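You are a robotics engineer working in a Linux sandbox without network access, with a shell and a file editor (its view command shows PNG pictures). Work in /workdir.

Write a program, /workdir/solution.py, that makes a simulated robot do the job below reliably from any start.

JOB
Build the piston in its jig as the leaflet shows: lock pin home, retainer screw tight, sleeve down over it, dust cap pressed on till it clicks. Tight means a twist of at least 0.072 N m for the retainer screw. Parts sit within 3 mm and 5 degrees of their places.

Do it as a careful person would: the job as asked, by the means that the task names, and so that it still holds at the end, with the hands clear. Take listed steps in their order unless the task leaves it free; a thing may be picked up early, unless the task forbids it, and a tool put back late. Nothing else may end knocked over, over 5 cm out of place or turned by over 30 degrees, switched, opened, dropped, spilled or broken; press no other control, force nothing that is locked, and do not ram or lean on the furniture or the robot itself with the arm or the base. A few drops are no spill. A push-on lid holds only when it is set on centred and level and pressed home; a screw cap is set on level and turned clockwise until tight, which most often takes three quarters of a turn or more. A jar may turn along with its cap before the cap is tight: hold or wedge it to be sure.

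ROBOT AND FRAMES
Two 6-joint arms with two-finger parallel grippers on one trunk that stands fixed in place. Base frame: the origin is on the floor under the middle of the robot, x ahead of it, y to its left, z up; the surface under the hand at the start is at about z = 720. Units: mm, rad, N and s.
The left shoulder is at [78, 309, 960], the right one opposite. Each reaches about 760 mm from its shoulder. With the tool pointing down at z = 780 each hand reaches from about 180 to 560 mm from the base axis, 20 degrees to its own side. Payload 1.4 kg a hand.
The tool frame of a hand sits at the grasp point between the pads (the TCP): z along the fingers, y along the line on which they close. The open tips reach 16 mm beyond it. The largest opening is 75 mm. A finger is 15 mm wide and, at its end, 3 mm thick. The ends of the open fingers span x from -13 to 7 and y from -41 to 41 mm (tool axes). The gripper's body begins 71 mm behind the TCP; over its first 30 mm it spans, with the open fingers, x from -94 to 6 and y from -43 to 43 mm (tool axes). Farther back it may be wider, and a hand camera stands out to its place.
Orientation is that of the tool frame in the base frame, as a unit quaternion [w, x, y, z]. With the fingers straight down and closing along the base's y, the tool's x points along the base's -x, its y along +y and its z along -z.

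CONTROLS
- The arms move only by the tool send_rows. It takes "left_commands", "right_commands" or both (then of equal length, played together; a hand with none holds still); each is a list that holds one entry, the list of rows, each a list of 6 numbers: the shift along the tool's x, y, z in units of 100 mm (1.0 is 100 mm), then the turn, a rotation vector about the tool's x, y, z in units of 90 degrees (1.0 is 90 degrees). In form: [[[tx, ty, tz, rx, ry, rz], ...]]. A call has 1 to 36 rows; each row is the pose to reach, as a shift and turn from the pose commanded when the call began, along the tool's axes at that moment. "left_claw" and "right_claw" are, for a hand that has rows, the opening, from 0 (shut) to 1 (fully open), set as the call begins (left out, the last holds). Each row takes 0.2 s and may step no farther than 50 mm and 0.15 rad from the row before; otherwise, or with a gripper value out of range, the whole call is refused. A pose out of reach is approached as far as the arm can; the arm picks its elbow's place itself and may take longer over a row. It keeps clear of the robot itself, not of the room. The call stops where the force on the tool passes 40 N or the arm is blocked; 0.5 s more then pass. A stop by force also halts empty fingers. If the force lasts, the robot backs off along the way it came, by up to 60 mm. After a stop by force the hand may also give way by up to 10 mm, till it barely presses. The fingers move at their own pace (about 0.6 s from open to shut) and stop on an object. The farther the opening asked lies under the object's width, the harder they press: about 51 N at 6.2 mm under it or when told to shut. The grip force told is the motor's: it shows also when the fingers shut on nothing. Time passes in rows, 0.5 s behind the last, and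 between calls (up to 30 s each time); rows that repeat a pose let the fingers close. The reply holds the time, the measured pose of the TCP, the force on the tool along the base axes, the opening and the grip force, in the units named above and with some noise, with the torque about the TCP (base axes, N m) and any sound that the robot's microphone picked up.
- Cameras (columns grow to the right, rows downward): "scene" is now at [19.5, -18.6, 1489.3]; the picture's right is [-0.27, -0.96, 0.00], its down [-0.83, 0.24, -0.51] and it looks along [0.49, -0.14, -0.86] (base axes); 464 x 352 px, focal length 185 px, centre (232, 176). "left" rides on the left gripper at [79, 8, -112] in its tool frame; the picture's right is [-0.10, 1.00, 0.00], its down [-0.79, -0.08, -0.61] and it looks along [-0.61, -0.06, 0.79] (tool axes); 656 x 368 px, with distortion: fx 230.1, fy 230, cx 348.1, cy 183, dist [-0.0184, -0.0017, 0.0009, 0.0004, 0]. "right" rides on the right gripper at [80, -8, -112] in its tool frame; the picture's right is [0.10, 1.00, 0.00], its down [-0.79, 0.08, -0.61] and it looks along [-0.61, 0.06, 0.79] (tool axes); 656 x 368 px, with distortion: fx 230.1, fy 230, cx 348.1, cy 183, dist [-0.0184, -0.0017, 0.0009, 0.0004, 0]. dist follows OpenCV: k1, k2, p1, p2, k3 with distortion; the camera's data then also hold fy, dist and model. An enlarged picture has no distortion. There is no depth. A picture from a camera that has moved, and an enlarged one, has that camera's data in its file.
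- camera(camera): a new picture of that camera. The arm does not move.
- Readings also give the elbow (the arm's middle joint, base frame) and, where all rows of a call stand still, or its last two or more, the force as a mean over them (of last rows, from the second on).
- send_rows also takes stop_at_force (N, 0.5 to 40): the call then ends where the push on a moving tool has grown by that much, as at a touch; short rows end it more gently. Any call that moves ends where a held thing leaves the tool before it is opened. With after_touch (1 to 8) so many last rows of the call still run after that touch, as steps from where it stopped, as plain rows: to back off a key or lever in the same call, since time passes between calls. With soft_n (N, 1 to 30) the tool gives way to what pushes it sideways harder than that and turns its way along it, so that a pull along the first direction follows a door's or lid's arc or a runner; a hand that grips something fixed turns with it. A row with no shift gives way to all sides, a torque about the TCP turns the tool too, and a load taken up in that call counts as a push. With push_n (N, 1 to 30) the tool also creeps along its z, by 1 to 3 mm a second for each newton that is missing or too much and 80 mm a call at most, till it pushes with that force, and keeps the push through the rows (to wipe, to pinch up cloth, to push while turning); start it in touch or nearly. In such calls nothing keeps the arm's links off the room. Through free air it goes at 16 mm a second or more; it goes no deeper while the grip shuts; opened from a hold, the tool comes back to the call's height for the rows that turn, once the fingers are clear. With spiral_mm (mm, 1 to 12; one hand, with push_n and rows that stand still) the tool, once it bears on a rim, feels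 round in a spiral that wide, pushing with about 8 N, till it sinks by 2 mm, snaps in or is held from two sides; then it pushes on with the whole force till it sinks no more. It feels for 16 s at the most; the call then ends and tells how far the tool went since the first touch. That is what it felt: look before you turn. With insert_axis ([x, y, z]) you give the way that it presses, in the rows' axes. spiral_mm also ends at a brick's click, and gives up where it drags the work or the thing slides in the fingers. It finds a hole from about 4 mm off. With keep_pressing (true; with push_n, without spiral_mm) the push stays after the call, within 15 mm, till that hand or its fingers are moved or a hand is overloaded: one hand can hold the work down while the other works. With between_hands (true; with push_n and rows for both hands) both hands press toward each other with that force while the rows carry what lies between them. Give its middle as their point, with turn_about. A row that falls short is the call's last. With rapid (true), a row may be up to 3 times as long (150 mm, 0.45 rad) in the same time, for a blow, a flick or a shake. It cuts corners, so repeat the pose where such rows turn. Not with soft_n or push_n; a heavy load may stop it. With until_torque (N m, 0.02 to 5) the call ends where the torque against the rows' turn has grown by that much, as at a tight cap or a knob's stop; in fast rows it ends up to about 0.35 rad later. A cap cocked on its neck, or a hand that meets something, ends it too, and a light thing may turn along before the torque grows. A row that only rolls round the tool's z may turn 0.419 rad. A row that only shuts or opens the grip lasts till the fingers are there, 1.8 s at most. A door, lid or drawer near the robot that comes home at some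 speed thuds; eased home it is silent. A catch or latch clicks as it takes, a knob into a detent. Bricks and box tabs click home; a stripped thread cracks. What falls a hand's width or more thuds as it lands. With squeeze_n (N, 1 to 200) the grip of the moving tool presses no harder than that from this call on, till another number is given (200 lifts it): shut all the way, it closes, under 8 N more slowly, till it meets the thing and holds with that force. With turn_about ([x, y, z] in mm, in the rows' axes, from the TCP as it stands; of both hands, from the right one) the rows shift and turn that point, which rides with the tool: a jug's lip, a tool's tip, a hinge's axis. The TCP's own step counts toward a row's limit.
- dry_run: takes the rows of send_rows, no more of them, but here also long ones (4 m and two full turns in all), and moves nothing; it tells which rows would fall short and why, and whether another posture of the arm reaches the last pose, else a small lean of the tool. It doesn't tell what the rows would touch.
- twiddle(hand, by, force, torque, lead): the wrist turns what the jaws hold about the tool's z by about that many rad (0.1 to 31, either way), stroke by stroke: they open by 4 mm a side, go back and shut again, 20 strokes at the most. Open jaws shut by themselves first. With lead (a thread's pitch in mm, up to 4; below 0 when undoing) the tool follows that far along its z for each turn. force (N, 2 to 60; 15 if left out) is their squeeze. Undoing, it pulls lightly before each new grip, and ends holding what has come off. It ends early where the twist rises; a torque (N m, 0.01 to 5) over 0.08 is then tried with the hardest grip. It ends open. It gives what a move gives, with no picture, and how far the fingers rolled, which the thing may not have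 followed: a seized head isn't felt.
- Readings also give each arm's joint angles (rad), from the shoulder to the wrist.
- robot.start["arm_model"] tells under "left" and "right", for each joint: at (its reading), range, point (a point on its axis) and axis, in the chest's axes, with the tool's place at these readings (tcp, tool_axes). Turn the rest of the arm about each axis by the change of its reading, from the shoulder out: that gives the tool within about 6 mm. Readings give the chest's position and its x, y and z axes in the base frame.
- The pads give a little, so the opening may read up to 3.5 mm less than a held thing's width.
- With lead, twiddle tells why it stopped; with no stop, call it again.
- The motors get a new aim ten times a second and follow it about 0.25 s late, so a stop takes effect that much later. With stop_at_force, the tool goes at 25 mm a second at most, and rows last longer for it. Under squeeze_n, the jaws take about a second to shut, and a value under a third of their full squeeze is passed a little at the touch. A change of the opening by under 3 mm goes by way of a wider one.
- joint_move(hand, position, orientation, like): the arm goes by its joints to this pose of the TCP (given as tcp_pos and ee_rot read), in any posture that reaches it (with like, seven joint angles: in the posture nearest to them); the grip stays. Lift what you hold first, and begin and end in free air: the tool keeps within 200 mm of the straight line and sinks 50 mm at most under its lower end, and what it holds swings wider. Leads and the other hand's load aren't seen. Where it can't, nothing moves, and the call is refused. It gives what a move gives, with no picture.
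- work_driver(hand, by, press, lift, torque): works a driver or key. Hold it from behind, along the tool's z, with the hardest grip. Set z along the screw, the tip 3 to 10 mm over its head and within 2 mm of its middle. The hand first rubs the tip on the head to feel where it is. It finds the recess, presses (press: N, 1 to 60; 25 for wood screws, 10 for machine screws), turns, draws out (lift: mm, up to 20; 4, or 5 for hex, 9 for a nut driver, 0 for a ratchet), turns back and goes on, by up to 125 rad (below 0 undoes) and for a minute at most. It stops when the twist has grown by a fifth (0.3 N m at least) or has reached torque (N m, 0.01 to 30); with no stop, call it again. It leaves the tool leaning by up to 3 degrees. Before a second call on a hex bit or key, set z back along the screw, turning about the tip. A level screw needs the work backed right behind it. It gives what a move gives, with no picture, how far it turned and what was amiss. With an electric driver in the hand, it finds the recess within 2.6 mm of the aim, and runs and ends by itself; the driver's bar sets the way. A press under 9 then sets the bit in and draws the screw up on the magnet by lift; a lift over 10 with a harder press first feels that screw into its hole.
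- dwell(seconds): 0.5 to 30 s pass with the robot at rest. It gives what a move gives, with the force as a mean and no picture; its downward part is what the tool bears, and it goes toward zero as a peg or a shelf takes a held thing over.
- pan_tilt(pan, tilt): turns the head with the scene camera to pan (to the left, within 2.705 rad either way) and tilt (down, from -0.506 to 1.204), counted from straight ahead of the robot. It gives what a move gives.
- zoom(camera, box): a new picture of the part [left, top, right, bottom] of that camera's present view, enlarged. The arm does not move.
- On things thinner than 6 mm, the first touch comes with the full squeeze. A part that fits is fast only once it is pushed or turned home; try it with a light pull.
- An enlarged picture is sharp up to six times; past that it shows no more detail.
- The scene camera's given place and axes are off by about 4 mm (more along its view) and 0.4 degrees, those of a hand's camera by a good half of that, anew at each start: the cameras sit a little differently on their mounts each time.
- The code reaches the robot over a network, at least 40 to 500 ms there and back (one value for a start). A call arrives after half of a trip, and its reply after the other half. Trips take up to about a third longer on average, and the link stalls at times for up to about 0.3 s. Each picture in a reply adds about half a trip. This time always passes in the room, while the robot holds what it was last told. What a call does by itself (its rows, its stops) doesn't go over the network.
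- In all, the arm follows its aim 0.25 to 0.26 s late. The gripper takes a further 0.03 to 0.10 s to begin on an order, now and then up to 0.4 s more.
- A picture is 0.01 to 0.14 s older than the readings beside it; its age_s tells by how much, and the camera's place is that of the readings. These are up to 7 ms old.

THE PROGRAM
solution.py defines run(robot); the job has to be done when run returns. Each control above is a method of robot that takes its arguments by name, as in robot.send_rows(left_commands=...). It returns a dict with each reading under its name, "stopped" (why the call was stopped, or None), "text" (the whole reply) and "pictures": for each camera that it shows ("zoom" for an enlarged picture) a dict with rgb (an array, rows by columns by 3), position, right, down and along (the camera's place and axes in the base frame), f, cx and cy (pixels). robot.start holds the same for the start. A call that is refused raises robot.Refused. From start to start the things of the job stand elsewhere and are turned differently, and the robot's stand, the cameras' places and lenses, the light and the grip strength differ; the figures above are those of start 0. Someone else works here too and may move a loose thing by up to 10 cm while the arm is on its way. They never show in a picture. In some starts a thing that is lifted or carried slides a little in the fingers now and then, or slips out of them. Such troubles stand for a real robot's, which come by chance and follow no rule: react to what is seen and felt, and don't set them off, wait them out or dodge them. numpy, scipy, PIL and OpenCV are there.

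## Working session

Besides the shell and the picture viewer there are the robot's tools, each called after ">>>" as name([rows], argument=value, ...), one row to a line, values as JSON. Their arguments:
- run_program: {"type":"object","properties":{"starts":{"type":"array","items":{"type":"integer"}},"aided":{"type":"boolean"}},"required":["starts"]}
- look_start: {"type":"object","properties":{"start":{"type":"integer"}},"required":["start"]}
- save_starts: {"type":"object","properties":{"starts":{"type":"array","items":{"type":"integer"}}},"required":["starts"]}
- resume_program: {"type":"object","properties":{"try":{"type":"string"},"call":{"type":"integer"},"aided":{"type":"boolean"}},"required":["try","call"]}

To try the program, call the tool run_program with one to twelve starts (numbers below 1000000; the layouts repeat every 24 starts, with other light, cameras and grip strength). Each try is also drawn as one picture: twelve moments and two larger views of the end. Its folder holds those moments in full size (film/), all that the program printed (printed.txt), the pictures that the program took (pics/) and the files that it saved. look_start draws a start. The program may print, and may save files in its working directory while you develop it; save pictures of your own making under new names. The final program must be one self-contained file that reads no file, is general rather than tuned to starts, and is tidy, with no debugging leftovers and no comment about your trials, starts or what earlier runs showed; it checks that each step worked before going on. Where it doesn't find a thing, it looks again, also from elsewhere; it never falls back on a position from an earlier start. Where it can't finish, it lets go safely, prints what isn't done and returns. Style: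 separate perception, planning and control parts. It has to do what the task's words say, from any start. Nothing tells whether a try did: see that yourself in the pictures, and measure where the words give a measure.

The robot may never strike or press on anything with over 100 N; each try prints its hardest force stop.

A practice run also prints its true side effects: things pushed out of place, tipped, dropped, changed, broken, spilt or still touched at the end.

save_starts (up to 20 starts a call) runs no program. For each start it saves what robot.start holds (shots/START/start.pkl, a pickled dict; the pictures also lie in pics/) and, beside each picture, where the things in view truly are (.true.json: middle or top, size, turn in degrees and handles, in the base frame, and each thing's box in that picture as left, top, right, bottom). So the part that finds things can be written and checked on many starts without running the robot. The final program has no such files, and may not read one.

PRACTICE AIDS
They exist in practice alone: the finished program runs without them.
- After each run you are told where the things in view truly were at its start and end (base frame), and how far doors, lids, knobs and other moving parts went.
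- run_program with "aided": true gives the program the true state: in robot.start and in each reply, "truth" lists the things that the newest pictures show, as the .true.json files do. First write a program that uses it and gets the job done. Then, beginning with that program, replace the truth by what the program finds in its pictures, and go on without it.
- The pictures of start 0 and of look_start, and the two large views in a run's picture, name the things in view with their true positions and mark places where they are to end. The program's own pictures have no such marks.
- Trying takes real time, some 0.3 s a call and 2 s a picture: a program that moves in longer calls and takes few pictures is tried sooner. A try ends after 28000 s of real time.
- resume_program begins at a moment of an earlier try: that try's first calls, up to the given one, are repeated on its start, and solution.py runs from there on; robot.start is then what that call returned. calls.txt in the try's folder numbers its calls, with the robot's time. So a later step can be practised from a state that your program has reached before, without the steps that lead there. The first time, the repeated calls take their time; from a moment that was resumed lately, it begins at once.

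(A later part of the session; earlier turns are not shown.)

```bash
cd /workdir; cat src/30_vision.py src/31_find.py
```

```text
# ======================================================================================================
# Perception
# ======================================================================================================

# colour: typical RGB, spread of the hue, spread of the brightness (both on a log scale)
COLOURS = {
    "mat": ((51, 83, 63), 0.09, 0.8),
    "orange": ((135, 72, 40), 0.2, 0.6),
    "blue": ((52, 60, 78), 0.12, 0.7),
    "red": ((145, 25, 30), 0.3, 0.7),
    "brown": ((72, 48, 30), 0.15, 0.6),
    "yellow": ((165, 125, 12), 0.3, 0.7),
    "white": ((165, 163, 160), 0.1, 0.3),
    "grey": ((120, 121, 121), 0.1, 0.45),
    "dark": ((44, 46, 46), 0.1, 0.5),
}
WAYS = 12
CHANNEL = {name: WAYS + i for i, name in enumerate([*COLOURS, "metal"])}


def log_colour(rgb):
    level = np.log(np.asarray(rgb, np.float32) + 25)
    brightness = level.mean(-1, keepdims=True)
    return brightness, level - brightness


def likeness(rgb, colour):
    """How much each pixel looks like that colour, from 0 to 1."""
    if colour == "metal":
        return 1 - likeness(rgb, "mat") - np.minimum(likeness(rgb, "red"), 1 - likeness(rgb, "mat"))
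    typical, hue_spread, spread = COLOURS[colour]
    (brightness, hue), (level, shade) = log_colour(rgb), log_colour(typical)
    return np.exp(-0.5 * (((hue - shade) ** 2).sum(-1) / hue_spread ** 2 + ((brightness - level)[..., 0] / spread) ** 2))


class View:
    """An undistorted picture and the pose of its camera (x right, y down, z ahead)."""

    def __init__(self, rgb, focal, centre, pose):
        self.rgb, self.focal, self.centre, self.pose = rgb, focal, np.array(centre) - 0.5, pose
        self.size = np.array(rgb.shape[1::-1])
        brightness, hue = log_colour(cv2.GaussianBlur(rgb.astype(np.float32), (0, 0), 0.9))
        self.image = np.ascontiguousarray(brightness + 2 * hue)
        self.screens = []
        self.maps = {}

    @property
    def eye(self):
        return self.pose[:3, 3]

    def pixels(self, local):
        return self.centre + self.focal * local[..., :2] / np.maximum(local[..., 2:], 1)

    def project(self, points):
        return self.pixels((points - self.eye) @ self.pose[:3, :3])

    def inside(self, uv, border=2):
        return ((uv > border) & (uv < self.size - 1 - border)).all(-1)

    def depth(self, points):
        return (points - self.eye) @ self.pose[:3, 2]

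    def ray(self, uv):
        flat = (np.asarray(uv, float) - self.centre) / self.focal
        return unit(flat @ self.pose[:3, :2].T + self.pose[:3, 2])

    def at_height(self, uv, z):
        ray = self.ray(uv)
        return self.eye + ray * (z - self.eye[2]) / np.minimum(ray[..., 2:], -0.02)

    def around(self, point, radius):
        """The part of the picture that shows a ball; None if it is out of sight."""
        uv, half = self.project(point), radius * self.focal / max(self.depth(point), radius)
        low, high = np.maximum(uv - half, 0).astype(int), np.minimum(uv + half, self.size).astype(int)
        if self.depth(point) < 30 or (high - low).min() < 16:
            return None
        part = View(self.rgb[low[1]:high[1], low[0]:high[0]], self.focal, self.centre + 0.5 - low, self.pose)
        part.screens = [(shape, T) for shape, T in self.screens if part.silhouette([(shape, T)], 4).any()]
        return part

    def screened(self, points, but=None):
        hidden = np.zeros(len(points), bool)
        for shape, T in self.screens:
            if shape is not but:
                back = inv(T)
                hidden |= shape.hides(place(back, self.eye), place(back, points))
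        return hidden

    def silhouette(self, things, scale=1):
        mask = np.zeros(np.round(self.size[::-1] / scale).astype(int), np.uint8)
        for shape, T in things:
            for hull in shape.hulls:
                corners = place(T, hull.corners)
                if self.depth(corners).min() > 5:
                    outline = np.clip(self.project(corners) / scale, -9999, 9999).round().astype(np.int32)
                    cv2.fillConvexPoly(mask, cv2.convexHull(outline), 1)
        return mask

    def outline(self, shape, T):
        """The edge points of a shape that face the camera: point, pixel, normal, weight, and whether in sight."""
        M = inv(self.pose) @ T
        eye = inv(M)[:3, 3]
        rows = shape.edges(eye)
        local = place(M, rows[:, :3])
        uv = self.pixels(local)
        run = self.pixels(local + 0.1 * rows[:, 3:6] @ M[:3, :3].T) - uv
        keep = (rows[:, 6] > 0) & (local[:, 2] > 20) & (norm(run, axis=1) * local[:, 2] / self.focal > 0.02)
        keep &= ~shape.hides(eye, rows[:, :3])
        points, uv = rows[keep, :3], uv[keep]
        in_sight = self.inside(uv) & ~self.screened(place(T, points), shape)
        return points, uv, unit(run[keep, ::-1]) * [-1, 1], rows[keep, 6], in_sight

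    def spots(self, shape, T):
        """The pixels and colours of the coloured surfaces that are in sight."""
        points = place(T, shape.spots)
        uv = self.project(points)
        keep = ~shape.hides(place(inv(T), self.eye), shape.spots) & self.inside(uv) & ~self.screened(points, shape)
        return uv[keep], np.array(shape.spot_colours, str)[keep]

    def seek(self, uv, normals, reach):
        """For each pixel: how far along its normal the likeliest edge lies, and how strong it is."""
        steps = np.arange(-np.ceil(reach) - 2, np.ceil(reach) + 2.1, 0.5)
        profile = 0
        for aside in (-1.5, 0, 1.5):
            at = (uv + aside * normals[:, ::-1] * [1, -1])[:, None] + steps[:, None] * normals[:, None]
            profile += cv2.remap(self.image, at.astype(np.float32), None, cv2.INTER_LINEAR, None, cv2.BORDER_REPLICATE)
        slope = norm(profile[:, 2:] - profile[:, :-2], axis=2) / 3
        before, middle, after, steps = slope[:, :-2], slope[:, 1:-1], slope[:, 2:], steps[2:-2]
        merit = np.sqrt(np.minimum(middle, 0.25)) * np.exp(-(steps / reach) ** 2) * (middle >= after) * (middle > before)
        best = np.arange(len(uv)), merit.argmax(1)
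        a, b, c = before[best], middle[best], after[best]
        between_steps = np.clip(0.5 * (a - c) / np.minimum(a - 2 * b + c, -1e-9), -0.5, 0.5)
        return steps[best[1]] + 0.5 * between_steps, b * (merit[best] > 0)

    def evidence(self, scale):
        """Coarse maps, one for edges of each direction and one for each colour."""
        if scale not in self.maps:
            size = tuple(np.round(self.size / scale).astype(int))
            image, rgb = (cv2.resize(a, size, interpolation=cv2.INTER_AREA) for a in (self.image, self.rgb))
            gx, gy = cv2.Sobel(image, -1, 1, 0) / 8, cv2.Sobel(image, -1, 0, 1) / 8
            xx, yy, xy = (gx * gx).sum(2), (gy * gy).sum(2), (gx * gy).sum(2)
            maps = []
            for a in np.arange(WAYS) * np.pi / WAYS:
                across = np.maximum(np.cos(a) ** 2 * xx + np.sin(a) ** 2 * yy + np.sin(2 * a) * xy, 0)
                clean = np.maximum(np.sqrt(across) - np.sqrt(np.maximum(xx + yy - across, 0)), 0)
                maps.append(cv2.dilate(np.float32(clean / (clean + 0.04)), np.ones((2, 2), np.uint8)))
            self.maps[scale] = np.array(maps + [likeness(rgb, colour) for colour in CHANNEL], np.float32)
        return self.maps[scale]


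def slide(view, shape, poses, reach, level=False, spare=()):
    """Slides each pose across the picture by up to reach mm to where it matches best; the best come first.

    With level, a pose keeps its height. The silhouettes of the things in spare count for little.
    """
    middle = shape.skin.mean(0)
    density = view.focal / max(np.median(view.depth(place(poses, middle))), 30)
    scale = int(np.clip(round(density * shape.gap * 0.8), 1, 8))
    span = int(np.ceil(min(reach * density / scale, 60)))
    maps = view.evidence(scale)
    if spare:
        maps = maps * (1 - 0.8 * cv2.dilate(view.silhouette(spare, scale), np.ones((3, 3)))).astype(np.float32)
    pad = 2 * span + 1
    maps = np.pad(maps, ((0, 0), (pad, pad), (pad, pad)), constant_values=0.15)
    windows = np.lib.stride_tricks.sliding_window_view(maps, (pad, pad), (1, 2))
    found = []
    for T in poses:
        _, uv, normals, weights, in_sight = view.outline(shape, T)
        spots, colours = view.spots(shape, T)
        if in_sight.sum() < 10:
            continue
        unseen = weights[~in_sight].sum() / weights.sum()
        some = np.flatnonzero(in_sight)[::1 + in_sight.sum() // 160]
        channels = np.r_[np.round(bearing(normals[some]) * WAYS / np.pi) % WAYS, [CHANNEL[c] for c in colours]]
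        shares = np.r_[weights[some] / weights[some].sum(), np.full(len(spots), 0.35 / max(len(spots), 1))]
        cells = np.round((np.vstack([uv[some], spots]) + 0.5) / scale).astype(int) + span + 1
        scores = np.tensordot(shares.astype(np.float32), windows[channels.astype(int), cells[:, 1], cells[:, 0]], 1)
        centre = place(T, middle)
        pixel = view.project(centre) + (np.array(np.unravel_index(scores.argmax(), scores.shape)[::-1]) - span) * scale
        goal = view.at_height(pixel, centre[2]) if level else view.eye + view.ray(pixel) * norm(centre - view.eye)
        found.append((scores.max() * (1 - 0.4 * unseen), shift(goal - centre) @ T))
    return [T for _, T in sorted(found, key=lambda item: -item[0])]


def belief(T, shifts, turns, middle=(0, 0, 0), axes=HERE):
    """What is known of a pose, as the information on its twist, from its spreads along and about the given axes."""
    to_axes = adjoint(frame(axes[:3, :3].T @ T[:3, :3]) @ shift(-np.asarray(middle)))
    return to_axes.T @ np.diag(np.r_[shifts * np.ones(3), turns * np.ones(3)] ** -2.0) @ to_axes


NEAR, WIDE = (8, 6, 4, 3, 2.5, 2), (14, 11, 8, 6, 4, 3, 2.5, 2)


class Fit:
    """A shape drawn onto the edges of one or more views: its pose, how well it matches, and how sure that is."""

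    def __init__(self, views, shape, T, prior, reaches=NEAR, anchor=None):
        anchor = T if anchor is None else anchor
        self.information = np.zeros((6, 6))
        for reach in reaches:
            matches = [m for m in (self.match(view, shape, T, reach) for view in views) if m]
            for _ in range(2):
                terms = [self.normal_equations(T, reach, *m) for m in matches]
                self.information = sum((t[0] for t in terms), np.zeros((6, 6)))
                pull = sum(t[1] for t in terms) - prior @ untwist(inv(anchor) @ T)
                T = T @ twist(np.linalg.solve(self.information + prior, pull))
        self.pose = T
        verdicts = np.array([self.judge(view, shape, T) for view in views])
        (self.edges, self.colour, self.seen), self.worst = verdicts.mean(0), verdicts[:, 0].min()
        self.score = self.edges * (0.4 + 0.6 * self.colour) * (0.6 + 0.4 * self.seen)

    @staticmethod
    def match(view, shape, T, reach):
        points, uv, normals, weights, ok = view.outline(shape, T)
        if ok.sum() >= 5:
            offsets, strength = view.seek(uv[ok], normals[ok], reach)
            weights = weights[ok] * strength / (strength + 0.04)
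            return view, points[ok], uv[ok] + offsets[:, None] * normals[ok], normals[ok], weights

    @staticmethod
    def normal_equations(T, reach, view, points, pixels, normals, weights):
        M = inv(view.pose) @ T
        local = place(M, points)
        miss = ((pixels - view.pixels(local)) * normals).sum(1)
        lever = np.c_[normals, -(normals * local[:, :2]).sum(1) / local[:, 2]] * view.focal / local[:, 2:] @ M[:3, :3]
        J = np.c_[lever, np.cross(points, lever)]
        weights = 0.25 * weights / (1 + (miss / (0.35 * reach)) ** 2) ** 2
        return J.T @ (J * weights[:, None]), J.T @ (weights * miss)

    @staticmethod
    def judge(view, shape, T):
        """The share of edges that are there, of colours that are right, and of the outline that is in sight."""
        _, uv, normals, weights, ok = view.outline(shape, T)
        if ok.sum() < 10:
            return 0, 0, 0
        offsets, strength = view.seek(uv[ok], normals[ok], 2.5)
        slack = np.clip(0.2 * view.focal / view.depth(T[:3, 3]), 0.7, 1.5)
        edges = np.average(strength / (strength + 0.02) * np.exp(-0.5 * (offsets / slack) ** 2), weights=weights[ok])
        spots, colours = view.spots(shape, T)
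        rgb = view.rgb[tuple(spots.round().astype(int).T[::-1])]
        right = [np.minimum(1, 2 * likeness(rgb[colours == c], c)).sum() for c in set(colours)]
        return edges, (sum(right) + 0.5) / (len(spots) + 1), weights[ok].sum() / weights.sum()
AREA = np.array([[190, -560], [770, 450]])


def coloured_spots(view, kind, spare):
    """Spots on the table where the thing's colour shows outside the things in spare, the richest first."""
    mask = np.uint8(likeness(cv2.GaussianBlur(view.rgb, (0, 0), 0.7), kind.colour) > (0.75 if kind.colour == "metal" else 0.5))
    mask &= 1 - cv2.dilate(view.silhouette(spare), np.ones((5, 5)))
    mask = cv2.morphologyEx(mask, cv2.MORPH_OPEN, np.ones((2, 2)))
    if kind.colour == "metal":
        _, labels, sizes, centres = cv2.connectedComponentsWithStats(mask)
        across = np.maximum(sizes[:, 2], sizes[:, 3]) * view.depth(view.at_height(centres, TABLE)) / view.focal
        mask &= (across < 2 * kind.radius + 90)[labels]
    height = TABLE + place(kind.rests[0], kind.middle)[2]
    points = view.at_height(np.argwhere(mask)[:, ::-1], height)
    points = points[((points[:, :2] > AREA[0]) & (points[:, :2] < AREA[1])).all(1)]
    areas = (view.depth(points) / view.focal) ** 2
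    spots = []
    while len(points) and len(spots) < 12:
        cells = np.unique(points[:, :2] // kind.radius, axis=0, return_inverse=True)[1]
        spot = points[cells == np.bincount(cells, areas).argmax()].mean(0)
        for _ in range(3):
            near = norm(points - spot, axis=1) < 1.1 * kind.radius
            spot = points[near].mean(0)
        if areas[near].sum() > 0.08 * kind.radius ** 2:
            spots.append(spot)
        points, areas = points[~near], areas[~near]
    return spots


def settle_on(view, kind, poses, reach, spare=(), height=1.5):
    """The best fit of a thing that lies near one of the poses, or None."""
    middle = place(poses[0], kind.middle)
    view = view.around(middle, kind.radius + reach + 10)
    best = None
    if view is not None:
        for T in slide(view, kind.shape, poses, reach, True, spare)[:4]:
            lean = 0.012 if abs(T[2, 2]) > 0.99 else 0.12
            prior = belief(T, np.array([8, 8, height]), np.array([lean, lean, 0.15]), kind.middle)
            fit = Fit([view], kind.shape, T, prior, WIDE if view.focal > 3 * view.depth(middle) else NEAR)
            if best is None or fit.score > best.score:
                best = fit
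    return best


def stands_free(view, shape, T):
    """The share of a thing's surroundings in the picture that is bare mat or a known thing."""
    own = view.silhouette([(shape, T)])
    around = cv2.dilate(own, np.ones((15, 15))) > cv2.dilate(own, np.ones((7, 7)))
    known = cv2.dilate(view.silhouette(view.screens), np.ones((7, 7)))[around]
    return np.mean((likeness(view.rgb[around], "mat") > 0.3) | (known > 0)) if around.any() else 0


def accounts_for(view, kind, T, middle):
    """Of all that is neither mat nor a known thing around a place in the picture, the share that a thing there covers."""
    near = np.zeros(view.rgb.shape[:2], np.uint8)
    cv2.circle(near, view.project(middle).round().astype(int), int(1.2 * kind.radius * view.focal / view.depth(middle)), 1, -1)
    others = view.silhouette([thing for thing in view.screens if thing[0] is not kind.shape])
    strange = (likeness(view.rgb, "mat") < 0.1) & (near > cv2.dilate(others, np.ones((9, 9))))
    return cv2.dilate(view.silhouette([(kind.shape, T)]), np.ones((5, 5)))[strange].sum() / (strange.sum() + 50)


def find(view, kind, spare):
    """The places in a view where a thing may lie, as fits, the likeliest first."""
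    fits = []
    for spot in coloured_spots(view, kind, spare):
        for rest in kind.rests:
            fit = settle_on(view, kind, kind.lying(rest, spot, kind.headings(rest)), max(8, 0.7 * kind.radius), spare)
            if fit:
                fit.score *= min(1, 0.1 + 1.2 * stands_free(view, kind.shape, fit.pose))
                fits.append(fit)
        if fits and max(f.score for f in fits) > 0.58 and kind.radius > 20:
            break
    distinct = []
    for fit in sorted(fits, key=lambda f: -f.score):
        middle = place(fit.pose, kind.middle)
        if fit.score > kind.least and all(norm(middle - place(f.pose, kind.middle)) > 15 for f in distinct):
            distinct.append(fit)
    return distinct


def find_leaflet(view):
    """The leaflet as a block that leans on its lower edge, and its pose; None if it is not in the picture."""
    brightness, hue = log_colour(view.rgb)
    paper = np.uint8((brightness[..., 0] > np.log(115)) & (norm(hue, axis=2) < 0.2))
    table = np.zeros_like(paper)
    corners = np.array([[x, y, TABLE] for x, y in ((550, -560), (850, -560), (850, 520), (550, 520))])
    cv2.fillConvexPoly(table, view.project(corners).round().astype(np.int32), 1)
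    paper = cv2.morphologyEx(paper & table, cv2.MORPH_CLOSE, np.ones((5, 5)))
    for outline in sorted(cv2.findContours(paper, cv2.RETR_EXTERNAL, cv2.CHAIN_APPROX_NONE)[0], key=cv2.contourArea)[:-5:-1]:
        corners = view.at_height(cv2.approxPolyDP(cv2.convexHull(outline), 4, True)[:, 0], TABLE)
        for a, b in sorted(zip(corners, np.roll(corners, 1, 0)), key=lambda side: side[0][0] + side[1][0]):
            if abs(a[1] - b[1]) > max(220, 2 * abs(a[0] - b[0])):
                half = norm(a - b) / 2 + 10
                shape = Shape(30)
                shape.block([-6, -half, -5], [40, half, 300])
                heading = bearing(np.cross((a - b) * np.sign(a[1] - b[1]), Z))
                return shape, shift((a + b) / 2) @ spin(Z, heading) @ spin(Y, 0.1)
    return None
```

```bash
cd /workdir; cat src/32_eyes.py src/40_planner.py
```

```text
class Eyes:
    """Takes the pictures and turns them into views of the bench."""

    def __init__(self, robot, bench, arms):
        self.robot, self.bench, self.arms = robot, bench, arms
        self.head = None
        self.refuted = []

    def screens(self):
        """All that can stand in a camera's way."""
        hands = [(hand_shape(round(arm.width)), arm.tool) for arm in self.arms]
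        loads = [(self.bench.shapes[arm.load], arm.tool @ arm.grip) for arm in self.arms if arm.load]
        return self.bench.things() + hands + loads

    def zoom(self, camera, box):
        return self.robot.zoom(camera=camera, box=[int(round(b)) for b in box])["pictures"]["zoom"]

    def face_bench(self, pan):
        self.robot.pan_tilt(pan=pan, tilt=1.0)
        picture = self.robot.camera(camera="scene")["pictures"]["scene"]
        self.head = View(picture["rgb"], picture["f"], (picture["cx"], picture["cy"]), camera_pose(picture))

    def overview(self, columns):
        """The bench as the head sees it, put together from enlarged pictures."""
        uv = self.head.project(np.array([[x, y, TABLE] for x in AREA[:, 0] for y in AREA[:, 1]]))
        top, bottom = self.head.project(np.array([[700, 0, TABLE + 170], [AREA[0, 0], 0, TABLE]]))[:, 1]
        width = int(np.ceil(0.88 * np.ptp(uv[:, 0]) / columns / 29)) * 29
        height = width * 22 // 29
        rows = int(np.ceil((bottom - top) / height - 0.25))
        left, top = int(uv[:, 0].mean() - columns * width / 2), int(min(top, (top + bottom - rows * height) / 2 + 4))
        tiles = [[self.zoom("scene", [u, v, u + width, v + height]) for u in left + width * np.arange(columns)]
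                 for v in top + height * np.arange(rows)]
        first = tiles[0][0]
        rgb = np.vstack([np.hstack([tile["rgb"] for tile in row]) for row in tiles])
        return View(rgb, first["f"], (first["cx"], first["cy"]), self.head.pose)

    def survey(self, names):
        """Looks for the things anew with the head's camera; gives the view."""
        view = self.overview(3)
        leaflet = find_leaflet(view)
        if leaflet and "leaflet" not in self.bench.poses:
            self.bench.add("leaflet", *leaflet)
        self.pick_out(view, names)
        self.bench.turn_board()
        return view

    def pick_out(self, view, names):
        """Finds the things in a view; places where a closer look has shown none count for less."""
        bench = self.bench
        for name in names:
            bench.poses.pop(name, None)
        for name in names:
            kind, view.screens = KINDS[name], self.screens()
            spare = [thing for thing in view.screens if thing[0] is not bench.shapes["board"] or name not in PEDESTALS]
            fits = find(view, kind, spare)
            for fit, (refuted, point) in itertools.product(fits, self.refuted):
                if refuted == name and norm(place(fit.pose, kind.middle) - point) < 15:
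                    fit.score *= 0.6
            best = max(fits, key=lambda f: f.score, default=None)
            if best and best.score > kind.least:
                bench.poses[name] = best.pose

    def refute(self, name):
        """Notes that a thing is not where it was believed to be."""
        self.refuted.append((name, self.bench.middle(name)))
        del self.bench.poses[name]

    def look(self, arm, centre, radius):
        """An enlarged view of a ball from a hand's camera."""
        pose, lens = arm.camera, arm.lens
        local = place(inv(pose), centre)
        if local[2] < 0.3 * norm(local):
            raise Trouble(f"the {arm.side} camera does not face what it should see")
        middle = np.array([lens["cx"], lens["cy"]]) + lens["f"] * local[:2] / local[2]
        half = lens["size"] * np.clip(lens["f"] * radius * norm(local) / local[2] ** 2 / lens["size"][1], 1 / 12, 0.5)
        middle = np.clip(middle, half, lens["size"] - half)
        picture = self.zoom(arm.side, np.r_[middle - half, middle + half])
        arm.read_camera(picture)
        view = View(picture["rgb"], picture["f"], (picture["cx"], picture["cy"]), arm.camera)
        view.screens = self.screens()
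        return view

    def fit_mount(self, arm):
        """Finds where the camera sits on the hand from its picture of the open fingers."""
        fingers, mount = hand_shape(round(arm.width)), arm.model.mount
        view = self.look(arm, place(arm.tool, [0, 0, 4]), 36)
        view.pose, view.screens = mount, []
        fits = [Fit([view], fingers, T, belief(T, 2, 0.004, mount[:3, 3])) for T in slide(view, fingers, HERE[None], 7)]
        if fits and fits[0].edges > 0.3:
            arm.model.mount = inv(fits[0].pose) @ mount
        return bool(fits) and fits[0].edges > 0.3

    def sight_jig(self, arm, reach):
        """Teaches the arm's model with one picture of the jig, which may show up to reach mm off its place."""
        shape, jig = self.bench.shapes["jig"], self.bench.poses["jig"]
        view = self.look(arm, place(jig, 35 * Z), 72 + reach)
        turned = shift(jig[:3, 3]) @ spin(view.pose[:3, 2], np.array([0, -1, 1]) * reach * 0.1 * DEG) @ frame(jig[:3, :3])
        fits = [Fit([view], shape, T, belief(T, 15, 0.1), WIDE)
                for T in slide(view, shape, turned, reach)[:2]]
        fit = max(fits, key=lambda f: f.score, default=None)
        if fit is None or fit.edges < 0.42:
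            return False
        arm.model.learn(arm.posture, jig @ inv(fit.pose) @ view.pose, jig, fit.information)
        return True

    def register(self, arm, view):
        """Sets a view, and the arm that took it, true on the jig."""
        shape, jig = self.bench.shapes["jig"], self.bench.poses["jig"]
        turn = adjoint(frame(jig[:3, :3].T))
        prior = np.linalg.inv(turn @ arm.model.doubt(arm.posture, jig[:3, 3], 3) @ turn.T)
        fits = [Fit([view], shape, jig, prior)]
        if fits[0].edges < 0.55:
            fits += [Fit([view], shape, T, prior, anchor=jig) for T in slide(view, shape, jig[None], 14)]
        fit = max(fits, key=lambda f: f.edges)
        if fit.edges < 0.35:
            raise Trouble(f"the {arm.side} camera does not make out the jig")
        view.pose = jig @ inv(fit.pose) @ view.pose
        arm.model.set_true(arm.posture, view.pose @ inv(arm.model.mount))
        view.screens = self.screens()
        return fit

    def examine(self, arm, name, reach=12.0):
        """Finds a loose thing anew in a hand's picture, within reach of where it is believed to lie."""
        kind, T, middle = KINDS[name], self.bench.poses[name], self.bench.middle(name)
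        view = self.look(arm, middle, kind.radius + reach)
        turns = np.arange(-21, 22, 3) * DEG if len(kind.headings(T)) > 1 else np.zeros(1)
        fits = [settle_on(view, kind, swung(T, middle, turns), reach, height=4)]
        if not fits[0] or fits[0].score < 0.55:
            others = [kind.lying(rest, middle, kind.headings(rest)) for rest in kind.rests] + [swung(T, middle, turns + np.pi)]
            fits += [settle_on(view, kind, poses, reach, height=4) for poses in others]
        fit = max((f for f in fits if f and f.score > 0.28), default=None,
                  key=lambda f: f.score + 0.5 * accounts_for(view, kind, f.pose, middle) + 0.04 * (f is fits[0]))
        if fit:
            self.take_in(arm, name, fit.pose)
        return bool(fit)

    def refine(self, arm, name):
        """A last look at a loose thing from close by; it counts only if it nearly bears out what is believed."""
        kind, T, middle = KINDS[name], self.bench.poses[name], self.bench.middle(name)
        view = self.look(arm, middle, kind.radius + 5)
        prior = belief(T, 1.5, 0.015, kind.middle)
        fit = max((Fit([view], kind.shape, start, prior, WIDE) for start in [T, *slide(view, kind.shape, T[None], 4, True)]),
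                  key=lambda f: f.score)
        if fit.score > 0.28 and fit.seen > 0.4 and norm(place(fit.pose, kind.middle) - middle) < 5:
            self.take_in(arm, name, fit.pose)
        return fit

    def take_in(self, arm, name, T):
        """Notes where a hand has seen a thing. Its height is known, so an error in that is the arm's."""
        sunk = shift((self.bench.middle(name) - place(T, KINDS[name].middle)) * Z)
        arm.model.set_true(arm.posture, sunk @ arm.tool)
        self.bench.poses[name] = sunk @ T

    def fit_load(self, arm, views, shifts, turns):
        """Fits what a hand holds; it may have slid, or turned about the line between the pads."""
        shape, T = self.bench.shapes[arm.load], arm.tool @ arm.grip
        pinch = place(inv(arm.grip), 9 * Z)

        def fit_from(start):
            return Fit(views, shape, start, belief(start, shifts, turns, pinch, arm.tool), WIDE)

        def merit(fit):
            return fit.score - 0.4 / len(views) ** 2 * angle_between(fit.pose[:3, 2], T[:3, 2])

        fits = [fit_from(T)]
        if fits[0].worst < 0.42 or len(views) == 1:
            pivots = arm.tool @ shift(9 * Z) @ spin(Y, np.arange(-30, 31, 3) * DEG) @ shift(-9 * Z) @ arm.grip
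            fits += [fit_from(start) for view in views for start in slide(view, shape, pivots, 8)[:3]]
        return max(fits, key=merit)

    def check_grip(self, arm):
        """Measures how a part sits in the hand."""
        kind = KINDS[arm.load]
        view = self.look(arm, place(arm.tool @ arm.grip, kind.middle), kind.radius + 6)
        fit = self.fit_load(arm, [view], np.array([2.5, 0.7, 2.5]), np.array([0.04, 0.08, 0.04]))
        if fit.edges > 0.3:
            arm.grip = inv(arm.tool) @ fit.pose
        return fit.edges > 0.3

    def set_true(self, arm, toward=None):
        """Sets an arm true on a picture of the jig, which reaches out toward a point; gives whether that worked."""
        jig = place(self.bench.poses["jig"], 35 * Z)
        toward = jig if toward is None else toward
        try:
            self.register(arm, self.look(arm, (jig + toward) / 2, 60 + norm(jig - toward) / 2))
        except Trouble:
            return False
        return True

    def views_of(self, arms, point, radius):
        """Views of a ball near the jig from the hands that can be set true on the jig."""
        views = [self.look(arm, point, radius) for arm in arms if self.set_true(arm, point)]
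        if not views:
            raise Trouble("no camera makes out the jig")
        for view in views:
            view.screens = self.screens()
        return views

    def fit_seated(self, name, views):
        """Refines the place of a part that is known to sit level in its seat."""
        T = self.bench.poses[name]
        fit = Fit(views, self.bench.shapes[name], T, belief(T, np.array([0.5, 0.5, 0.15]), np.array([0.002, 0.002, 0.01])))
        if fit.edges > 0.4:
            self.bench.poses[name] = fit.pose
        return fit

    def inspect(self, arms, part):
        """Measures a part that is believed to be at or near its seat; forgets its place if it is not there."""
        kind, T, seat = KINDS[part.name], self.bench.poses[part.name], self.bench.seat(part)
        views = self.views_of(arms, place(T, part.shown), min(kind.radius, 35) + 10)
        starts = [T, seat @ spin(Z, bearing((inv(seat) @ T)[:3, 0]))]
        starts += [start for view in views for start in slide(view, kind.shape, T[None], 8)]
        fit = max((Fit(views, kind.shape, start, belief(start, 1.5, 0.03), WIDE) for start in starts), key=lambda f: f.score)
        if fit.score > 0.22:
            self.bench.poses[part.name] = fit.pose
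        else:
            del self.bench.poses[part.name]
        return fit

    def gauge_stack(self, arms):
        """Follows the stack, which has some play in the jig; gives where the screw's seat is now."""
        bench, shape, T = self.bench, self.bench.shapes["retainer"], self.bench.poses["retainer"]
        views = self.views_of(arms, bench.seat(PARTS["screw"])[:3, 3], 30)
        starts = [T] + [start for view in views for start in slide(view, shape, T[None], 5, True)]
        prior = belief(T, np.array([2, 2, 0.4]), 0.01)
        fit = max((Fit(views, shape, start, prior) for start in starts), key=lambda f: f.edges)
        if fit.edges > 0.35:
            bench.shift_stack((fit.pose - T)[:3, 3] * [1, 1, 0])
        return shift(bench.seat(PARTS["screw"])[:3, 3])

    def measure(self, arm, observers, part):
        """Measures where a held part is, and the thing that it goes onto, from two sides."""
        T, kind = arm.tool @ arm.grip, KINDS[part.name]
        size = min(kind.radius, 45)
        views = self.views_of([arm, *observers], place(T, part.tip + unit(kind.middle - part.tip) * 0.5 * size), size + 16)
        if part.on != "jig":
            self.fit_seated(part.on, views)
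        fit = self.fit_load(arm, views, 1.5, 0.04)
        if fit.edges < 0.3:
            raise Trouble(f"the {part.name} is not to be seen in the hand")
        arm.grip = inv(arm.tool) @ fit.pose
# ======================================================================================================
# Planning
# ======================================================================================================

LEVERS = np.array([500, 500, 400, 280, 280, 170])
ROOM = [Prism(shift([0, 0, 700]), [165, 450, 200]), Prism(shift([0, 0, 1200]), [60, 60, 400], 60),
        Prism(shift([900, 0, 900]), [100, 900, 400])]
FAR = 60.0


class Planner:
    """Finds postures and ways that keep the arms clear of the things, of the room and of each other."""

    def __init__(self, bench, arms):
        self.bench, self.arms = bench, arms
        self.random = np.random.default_rng(0)

    def load_balls(self, arm):
        if arm.load is None:
            return NO_BALLS
        skin = place(arm.grip, self.bench.shapes[arm.load].skin)
        return np.c_[skin, np.ones(len(skin))][::1 + len(skin) // 60]

    def taken_up_by(self, arm):
        """The balls that cover an arm where it is and where it is about to go."""
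        spots, sizes = arm.model.balls(np.array([arm.posture, *arm.reserved]), arm.width, self.load_balls(arm))
        return spots.reshape(-1, 3), np.tile(sizes, len(spots))

    def clearance(self, arm, q, opening=None, extra=None, but=(), alone=False):
        """For each posture, the least distance of arm, hand and load from all but the things in but (up to FAR)."""
        q = np.atleast_2d(q)
        least = np.full(len(q), -FAR)
        ok = self.within_range(arm, q)
        if ok.any():
            centres, radii = arm.model.balls(q[ok], arm.width if opening is None else opening,
                                             self.load_balls(arm) if extra is None else extra)
            gaps = np.minimum(centres[..., 2] - TABLE - radii, FAR)
            radii = np.broadcast_to(radii, gaps.shape)
            squares = (centres ** 2).sum(-1)
            for prism in self.bench.prisms(but) + ROOM:
                middle = prism.pose[:3, 3]
                near = squares - 2 * centres @ middle + middle @ middle < (norm(prism.half) + radii + gaps) ** 2
                near[:, :3] = False
                if near.any():
                    gaps[near] = np.minimum(gaps[near], prism.distance(centres[near]) - radii[near])
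            least[ok] = gaps.min(1)
            if not alone:
                spots, sizes = self.taken_up_by(arm.other)
                apart = np.sqrt(abs(squares[..., None] - 2 * centres @ spots.T + (spots ** 2).sum(1)))
                least[ok] = np.minimum(least[ok], (apart - sizes - radii[..., None]).min((1, 2)) - 10)
        return least

    @staticmethod
    def within_range(arm, q, slack=0.04):
        return arm.kinematics.slack(q) > slack

    def route(self, arm, goal, margin=25.0):
        """Postures that lead to the goal; close to both ends the margin shrinks to what is there."""
        ends = np.array([arm.posture, goal])
        poses, room = arm.model.tool(ends), self.clearance(arm, ends)
        nodes = np.vstack([ends, self.stopovers(arm, poses, margin)])
        lengths = norm((nodes[:, None] - nodes) * LEVERS, axis=2) + 30
        checked = set()
        for _ in range(150):
            total, previous = dijkstra(lengths, indices=0, return_predecessors=True)
            if total[1] > 1e6:
                break
            stops = [1]
            while stops[0]:
                stops.insert(0, previous[stops[0]])
            for a, b in zip(stops, stops[1:]):
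                if (a, b) not in checked:
                    q = np.linspace(nodes[a], nodes[b], int(lengths[a, b] / 14) + 2)
                    away = norm(arm.model.tool(q)[:, None, :3, 3] - poses[:, :3, 3], axis=2)
                    if (self.clearance(arm, q) < np.minimum(margin, (room - 1.5 + 0.25 * away).min(1))).any():
                        lengths[a, b] = lengths[b, a] = 1e7
                        break
                    checked.add((a, b))
            else:
                return nodes[stops[1:]]
        if margin > 15:
            return self.route(arm, goal, 14.0)
        raise Trouble(f"no free way for the {arm.side} arm")

    def stopovers(self, arm, ends, margin):
        """Free postures above and behind both ends of a way, and scattered between them."""
        random, count = self.random, 150
        inward = unit((arm.kinematics.base - ends[:, :3, 3]) * [1, 1, 0])
        near = [shift(up * Z + back * inward[i]) @ ends[i] for i in (0, 1) for up, back in
                ((30, 0), (60, 0), (110, 0), (180, 0), (40, 40), (90, 60), (160, 90), (0, 60), (30, 130))]
        near += [T @ shift(-back * Z) for T in ends for back in (40, 90)]
        poses = between(ends[0], ends[1], count - 1)
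        poses[:, :3, :3] = rotation(np.outer(random.normal(0, 0.4, count), Z)) @ poses[:, :3, :3]
        poses[:, :3, 3] += random.normal(0, 90, (count, 3)) + 60 * Z + 70 * inward.mean(0)
        q = arm.model.solve(np.vstack([near, poses]), 1)
        needed = np.r_[np.full(len(near), min(margin, 8)), np.full(count, margin + 5)]
        return q[self.clearance(arm, q) > needed][:70]

    def viewpoints(self, arm, target, distances, margin=25.0, lift=(12, 26), but=(), count=1500):
        """Free postures, and their cameras' places, from which the hand's camera sees a target past its fingers."""
        random = self.random
        wrist = random.uniform([-1.5, -1.0, -1.9], [0.3, 1.0, 1.9], (count, 3))
        R = spin(Z, bearing(target - arm.kinematics.base)) @ spin(Y, wrist[:, 0]) @ spin(X, wrist[:, 1]) @ spin(Z, wrist[:, 2]) @ DOWN
        aside, up = random.uniform(-0.3, 0.3, count), random.uniform(*lift, count) * DEG
        seen_at = unit(np.c_[aside, -np.tan(up), np.ones(count)]) * random.uniform(*distances, (count, 1))
        q = arm.model.solve(shift(target) @ R @ shift(-place(arm.model.mount, seen_at)), 1)
        q = q[self.within_range(arm, q, 0.1)]
        q = q[self.clearance(arm, q) > margin]
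        eyes = (arm.model.tool(q) @ arm.model.mount)[:, :3, 3]
        clear = ~self.things_hide(eyes, target, but) & ~self.arm_hides(arm.other, eyes, target)
        return q[clear], eyes[clear]

    def lookout(self, arm, target, but):
        """A posture from which a hand sees the target from low down and across the other hand's line of sight."""
        across = bearing(arm.other.camera[:3, 3] - target)
        for margin in (30, 18):
            q, eyes = self.viewpoints(arm, target, (165, 260), margin, but=but, count=3000)
            if len(q):
                way = unit(eyes - target)
                cost = 2 * np.cos(bearing(way) - across) ** 2 + 6 * (way[:, 2] - 0.42) ** 2 + norm(eyes - target, axis=1) / 120
                cost += 2 * np.maximum(way[:, 0] - 0.2, 0) + 0.15 / arm.kinematics.slack(q)
                return q[cost.argmin()]
        return None

    def overlook(self, target):
        """The hand, and its posture, that sees a spot on the table most nearly from above; None for both if there is none."""
        best = (0.4, None, None)
        for arm in self.arms:
            q, eyes = self.viewpoints(arm, target, (220, 330), 35)
            steep = unit(eyes - target)[:, 2] - 0.03 / arm.kinematics.slack(q)
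            if len(q) and steep.max() > best[0]:
                best = steep.max(), arm, q[steep.argmax()]
        return best[1:]

    def things_hide(self, eyes, target, but=()):
        """For which of the eyes a thing stands before the target."""
        lines = target + unit(eyes - target)[:, None] * np.arange(12, 130, 8)[:, None]
        return np.any([prism.distance(lines).min(1) < 2 for prism in self.bench.prisms(but)], 0)

    @staticmethod
    def arm_hides(arm, eyes, target):
        ways = unit(eyes - target)
        spots, sizes = arm.model.balls(arm.posture, arm.width)
        along = np.clip(ways @ (spots - target).T, 0, norm(eyes - target, axis=1)[:, None])
        gaps = norm(target + along[..., None] * ways[:, None] - spots, axis=2) - sizes
        return ((gaps < np.minimum(6, 0.2 * along)) & (along > 4)).any(1)
```

```bash
cd /workdir; cat src/41_grasps.py
```

```text
def raised(T, height):
    """The tool's pose moved as straight up as it can be without a step toward either jaw."""
    jaws = T[..., :3, 1]
    return shift(height * unit(Z - jaws[..., 2:] * jaws)) @ T


def askew(T, angle):
    """The tool's pose swung about the upright between its fingertips."""
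    return swung(T, place(T, 11 * Z), angle)


class Move:
    """A hand's grasp on a part (the tool in the part's frame), and the pose in which it sets the part down."""

    def __init__(self, part, arm, hold, grasp, goal, cost):
        self.part, self.arm, self.hold, self.grasp, self.goal, self.cost = part, arm, hold, grasp, goal, cost
        self.spare, self.skew, self.seats = 15, 0.0, False

    @property
    def opening(self):
        return min(OPEN, self.hold.width + self.spare)

    def tool_on(self, T):
        """The tool's pose in which the jaws shut on the part at T."""
        return askew(T @ self.grasp, self.skew)


class GraspPlanner:
    """Chooses hand and grasp so that a part can be both picked up and put where it has to go."""

    LIFT = 30.0
    # how much wider than the part the jaws open, how far askew they come (degrees), and what that costs
    STYLES = ((18, 0, 0), (11, 0, 1.5), (7, 0, 4), (26, 20, 5), (26, -20, 5), (34, 38, 8), (34, -38, 8))

    def __init__(self, planner):
        self.planner, self.bench = planner, planner.bench
        self.failures = []

    def ease(self, arm, poses, level=6.0):
        """How awkward each of the tool's poses is for the arm; infinite out of reach or down on the table."""
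        q = arm.kinematics.solve(poses)
        slack = arm.kinematics.slack(q)
        corners = np.array([[80, 0, -115, 1], [-90, 30, -55, 1], [-90, -30, -55, 1]])
        cost = 0.25 / np.maximum(slack, 0.01) + 0.6 * q[..., 4] ** 2 + 0.1 * q[..., 5] ** 2
        cost += level * poses[..., 2, 1] ** 2 + 0.8 * (1 + poses[..., 2, 2])
        for failed, posture in self.failures:
            cost += 2.5 * (failed is arm) * np.exp(-((q - posture) ** 2).sum(-1) / 0.5 ** 2)
        return np.where((slack > 0.08) & ((poses[..., 2, :] @ corners.T).min(-1) > TABLE + 8), cost, np.inf)

    @staticmethod
    def leverage(poses, seat):
        """How far the soft wrist stands beside the axis of a seat, in units of half the hand's length."""
        return norm(place(inv(seat) @ poses, [-44, 0, -240])[:, :2], axis=1) / 120

    def with_room(self, arm, cost, poses, opening, needed, but=()):
        """Adds to the costs what it takes to be in these poses with the jaws so far open."""
        cost, some = cost.copy(), np.isfinite(cost)
        if some.any():
            room = self.planner.clearance(arm, arm.model.solve(poses[some], 1), opening, NO_BALLS, but, True)
            cost[some] += np.where(room > needed, 2 / np.maximum(room - needed + 1, 1), np.inf)
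        return cost

    def pick_costs(self, arm, hold, part, T, spare, skew=0.0):
        if skew and not hold.slim:
            return np.full(len(hold.grasps), np.inf)
        poses, opening = askew(T @ hold.grasps, skew), min(OPEN, hold.width + spare)
        cost = self.with_room(arm, self.ease(arm, poses), poses, opening, 0.3)
        cost = self.with_room(arm, cost, poses, hold.width, 0.3, [part.name])
        for lift in (0.3 * self.LIFT, self.LIFT):
            cost = self.with_room(arm, cost, raised(poses, lift), opening, 0.3)
        some = np.isfinite(cost)
        for lift in (12, 50) * some.any().item():
            eyes = (raised(poses[some], lift) @ arm.model.mount)[:, :3, 3]
            cost[some] += 2.5 * self.planner.things_hide(eyes, place(T, KINDS[part.name].middle), [part.name])
        return cost

    def seat_costs(self, arm, hold, part, seat):
        skin = place(part.before(seat, part.entry + 14), KINDS[part.name].shape.skin)
        if not hold.seats or any(p.distance(skin).min() < 8 for p in self.bench.prisms([part.name, *self.bench.mounted])):
            return np.full(len(hold.grasps), np.inf)
        poses, above = (part.before(seat, distance) @ hold.grasps for distance in (part.short, part.entry + 14))
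        cost = (self.ease(arm, poses) + self.ease(arm, above)) / 2
        cost += (0.1 + part.force / 16) * self.leverage(poses, seat) ** 2
        cost = self.with_room(arm, cost, poses, hold.width + 10, 2, [part.name])
        return self.with_room(arm, cost, above, hold.width, 6, [part.name])

    def costs(self, method, part, *arguments):
        return {(arm, hold): method(arm, hold, part, *arguments) for arm in self.planner.arms for hold in part.holds}

    @staticmethod
    def link(part, first, second, goal):
        """The best move with the costs first at the one end and second at the other."""
        moves = []
        for arm, hold in first:
            total = first[arm, hold] + hold.least_alike(second[arm, hold])
            a = total.argmin()
            b = np.where(hold.alike == hold.alike[a], second[arm, hold], np.inf).argmin()
            moves.append(Move(part, arm, hold, hold.grasps[a], goal @ hold.grasps[b] @ inv(hold.grasps[a]), total[a]))
        return min(moves, key=lambda move: move.cost)

    def best_move(self, part):
        """The move that seats a part or, if that is awkward, lays it out better."""
        seat = self.bench.seat(part)
        seats = self.costs(self.seat_costs, part, seat)
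        moves = []
        for spare, skew, penalty in self.STYLES:
            if moves and moves[0].cost < penalty + 9:
                break
            picks = self.costs(self.pick_costs, part, self.bench.poses[part.name], spare, skew * DEG)
            new = [self.link(part, picks, seats, seat)]
            new[0].seats = True
            if min([new[0].cost + penalty] + [move.cost for move in moves]) > 9:
                new += self.lay_outs(part, min(spare, 18), picks, seats)
            for move in new:
                move.spare, move.skew, move.cost = spare, skew * DEG, move.cost + penalty
            moves = sorted(moves + new, key=lambda move: move.cost)
        return moves[0]

    def choose(self, part):
        """The next move toward seating a part; it may take another part out of the way."""
        bench, move = self.bench, self.best_move(part)
        places = np.array([bench.middle(part.name), part.before(bench.seat(part), part.entry)[:3, 3]])
        for other in PARTS.values():
            if move.cost < 13 or other is part or other.name in bench.mounted or other.name not in bench.poses:
                continue
            if norm(places - bench.middle(other.name), axis=1).min() < 170:
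                kept = bench.poses.pop(other.name)
                freed = self.best_move(part).cost
                bench.poses[other.name] = kept
                if freed < min(move.cost - 6, 1e3):
                    picks = self.costs(self.pick_costs, other, kept, 15)
                    asides = self.lay_outs(other, 15, picks, picks)
                    if asides:
                        return min(asides, key=lambda aside: aside.cost)
        if not np.isfinite(move.cost):
            raise Trouble(f"no hand can get at the {part.name}")
        return move

    def choose_push(self, part, seat):
        """The hand, and the pose of its shut fingers on the part, that push it home with the least strain on the wrist."""
        moves, now = [], self.bench.poses[part.name]
        poses = seat @ part.push.grasps
        for arm in self.planner.arms:
            cost = self.ease(arm, poses, 1.0) + 2 * self.leverage(poses, seat) ** 2
            cost[cost > np.sort(cost)[150]] = np.inf
            cost = self.with_room(arm, cost, poses, 0, 6, [part.name])
            cost = self.with_room(arm, cost, part.before(now, 3) @ part.push.grasps, 0, 2)
            cost = self.with_room(arm, cost, part.before(now, 12) @ part.push.grasps, 0, 6)
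            moves.append(Move(part, arm, part.push, part.push.grasps[cost.argmin()], seat, cost.min()))
        move = min(moves, key=lambda move: move.cost)
        if not np.isfinite(move.cost):
            raise Trouble(f"no hand can push the {part.name}")
        return move

    def choose_stroke(self, seat, arms, steps):
        """A hand, and its poses along an easy clockwise stroke about the screw, of up to so many steps of 10 degrees."""
        headings, best = np.arange(180, -181, -10) * DEG, (-np.inf, None, None)
        for arm in arms:
            toward = bearing(seat[:3, 3] - arm.kinematics.base)
            for grasp in TURNING:
                poses = shift(seat[:3, 3]) @ spin(Z, toward + headings) @ grasp
                cost = self.with_room(arm, self.ease(arm, poses), shift(3 * Z) @ poses, 22, 2, ["screw"])
                cost += 3 * angle_between(grasp[:3, 2], -Z)
                for a, b in itertools.combinations(range(len(poses)), 2):
                    if 3 <= b - a <= steps and (b - a) / 2 - cost[a:b + 1].max() > best[0]:
                        best = (b - a) / 2 - cost[a:b + 1].max(), arm, poses[a:b + 1]
        if best[1] is None:
            raise Trouble("no hand can turn the screw")
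        return best[1:]

    def free_spots(self, part, count=6):
        """Spots on the table with room for a part and a hand; later parts keep out of the pin's way to the jig."""
        x, y = grid(np.arange(300, 540, 20.0), np.arange(-300, 301, 20.0))
        spots = np.c_[x, y, np.full(len(x), TABLE + 10)]
        prisms = self.bench.prisms([part.name])
        if part.name not in ("rod", "pin"):
            prisms.append(Prism(self.bench.poses["jig"] @ shift(-150 * X), [150, 80, 50]))
        room = np.min([prism.distance(spots) for prism in prisms], 0) - KINDS[part.name].radius
        merit, chosen = np.where(room > 12, np.minimum(room, 60) - abs(y) / 15 - abs(x - 400) / 8, -np.inf), []
        while len(chosen) < count and np.isfinite(merit).any():
            chosen.append(spots[merit.argmax()])
            merit[norm(spots - chosen[-1], axis=1) < 75] = -np.inf
        return chosen

    def lay_outs(self, part, spare, picks, seats):
        """Moves to free spots, with the cost of going on from there to the seat added."""
        kind, kept = KINDS[part.name], self.bench.poses[part.name]
        picks = {key: cost for key, cost in picks.items() if np.isfinite(cost).any()}
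        seats = {key: cost for key, cost in seats.items() if np.isfinite(cost).any()}
        poses = np.array([T for spot in self.free_spots(part) for rest in kind.stable
                          for T in kind.lying(rest, spot, np.arange(0, 360, 30 if abs(rest[2, 2]) < 0.99 else 360) * DEG)])
        if not (picks and seats and len(poses)):
            return []

        def estimate(costs):
            totals = []
            for (arm, hold), cost in costs.items():
                cost = hold.least_alike(cost)
                some = np.isfinite(cost)
                totals.append((self.ease(arm, poses[:, None] @ hold.grasps[some]) + cost[some]).min(1))
            return np.min(totals, 0)

        moves = []
        for T in poses[np.argsort(estimate(picks) + np.minimum(estimate(seats), 30))[:12]]:
            self.bench.poses[part.name] = T
            move = self.link(part, picks, {key: self.pick_costs(*key, part, T, spare) for key in picks}, T)
            if np.isfinite(move.cost):
                again = {key: self.pick_costs(*key, part, T, 18) for key in seats}
                move.cost += min(self.link(part, seats, again, T).cost, 30)
                moves.append(move)
            if len(moves) == 3:
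                break
        self.bench.poses[part.name] = kept
        return moves
```

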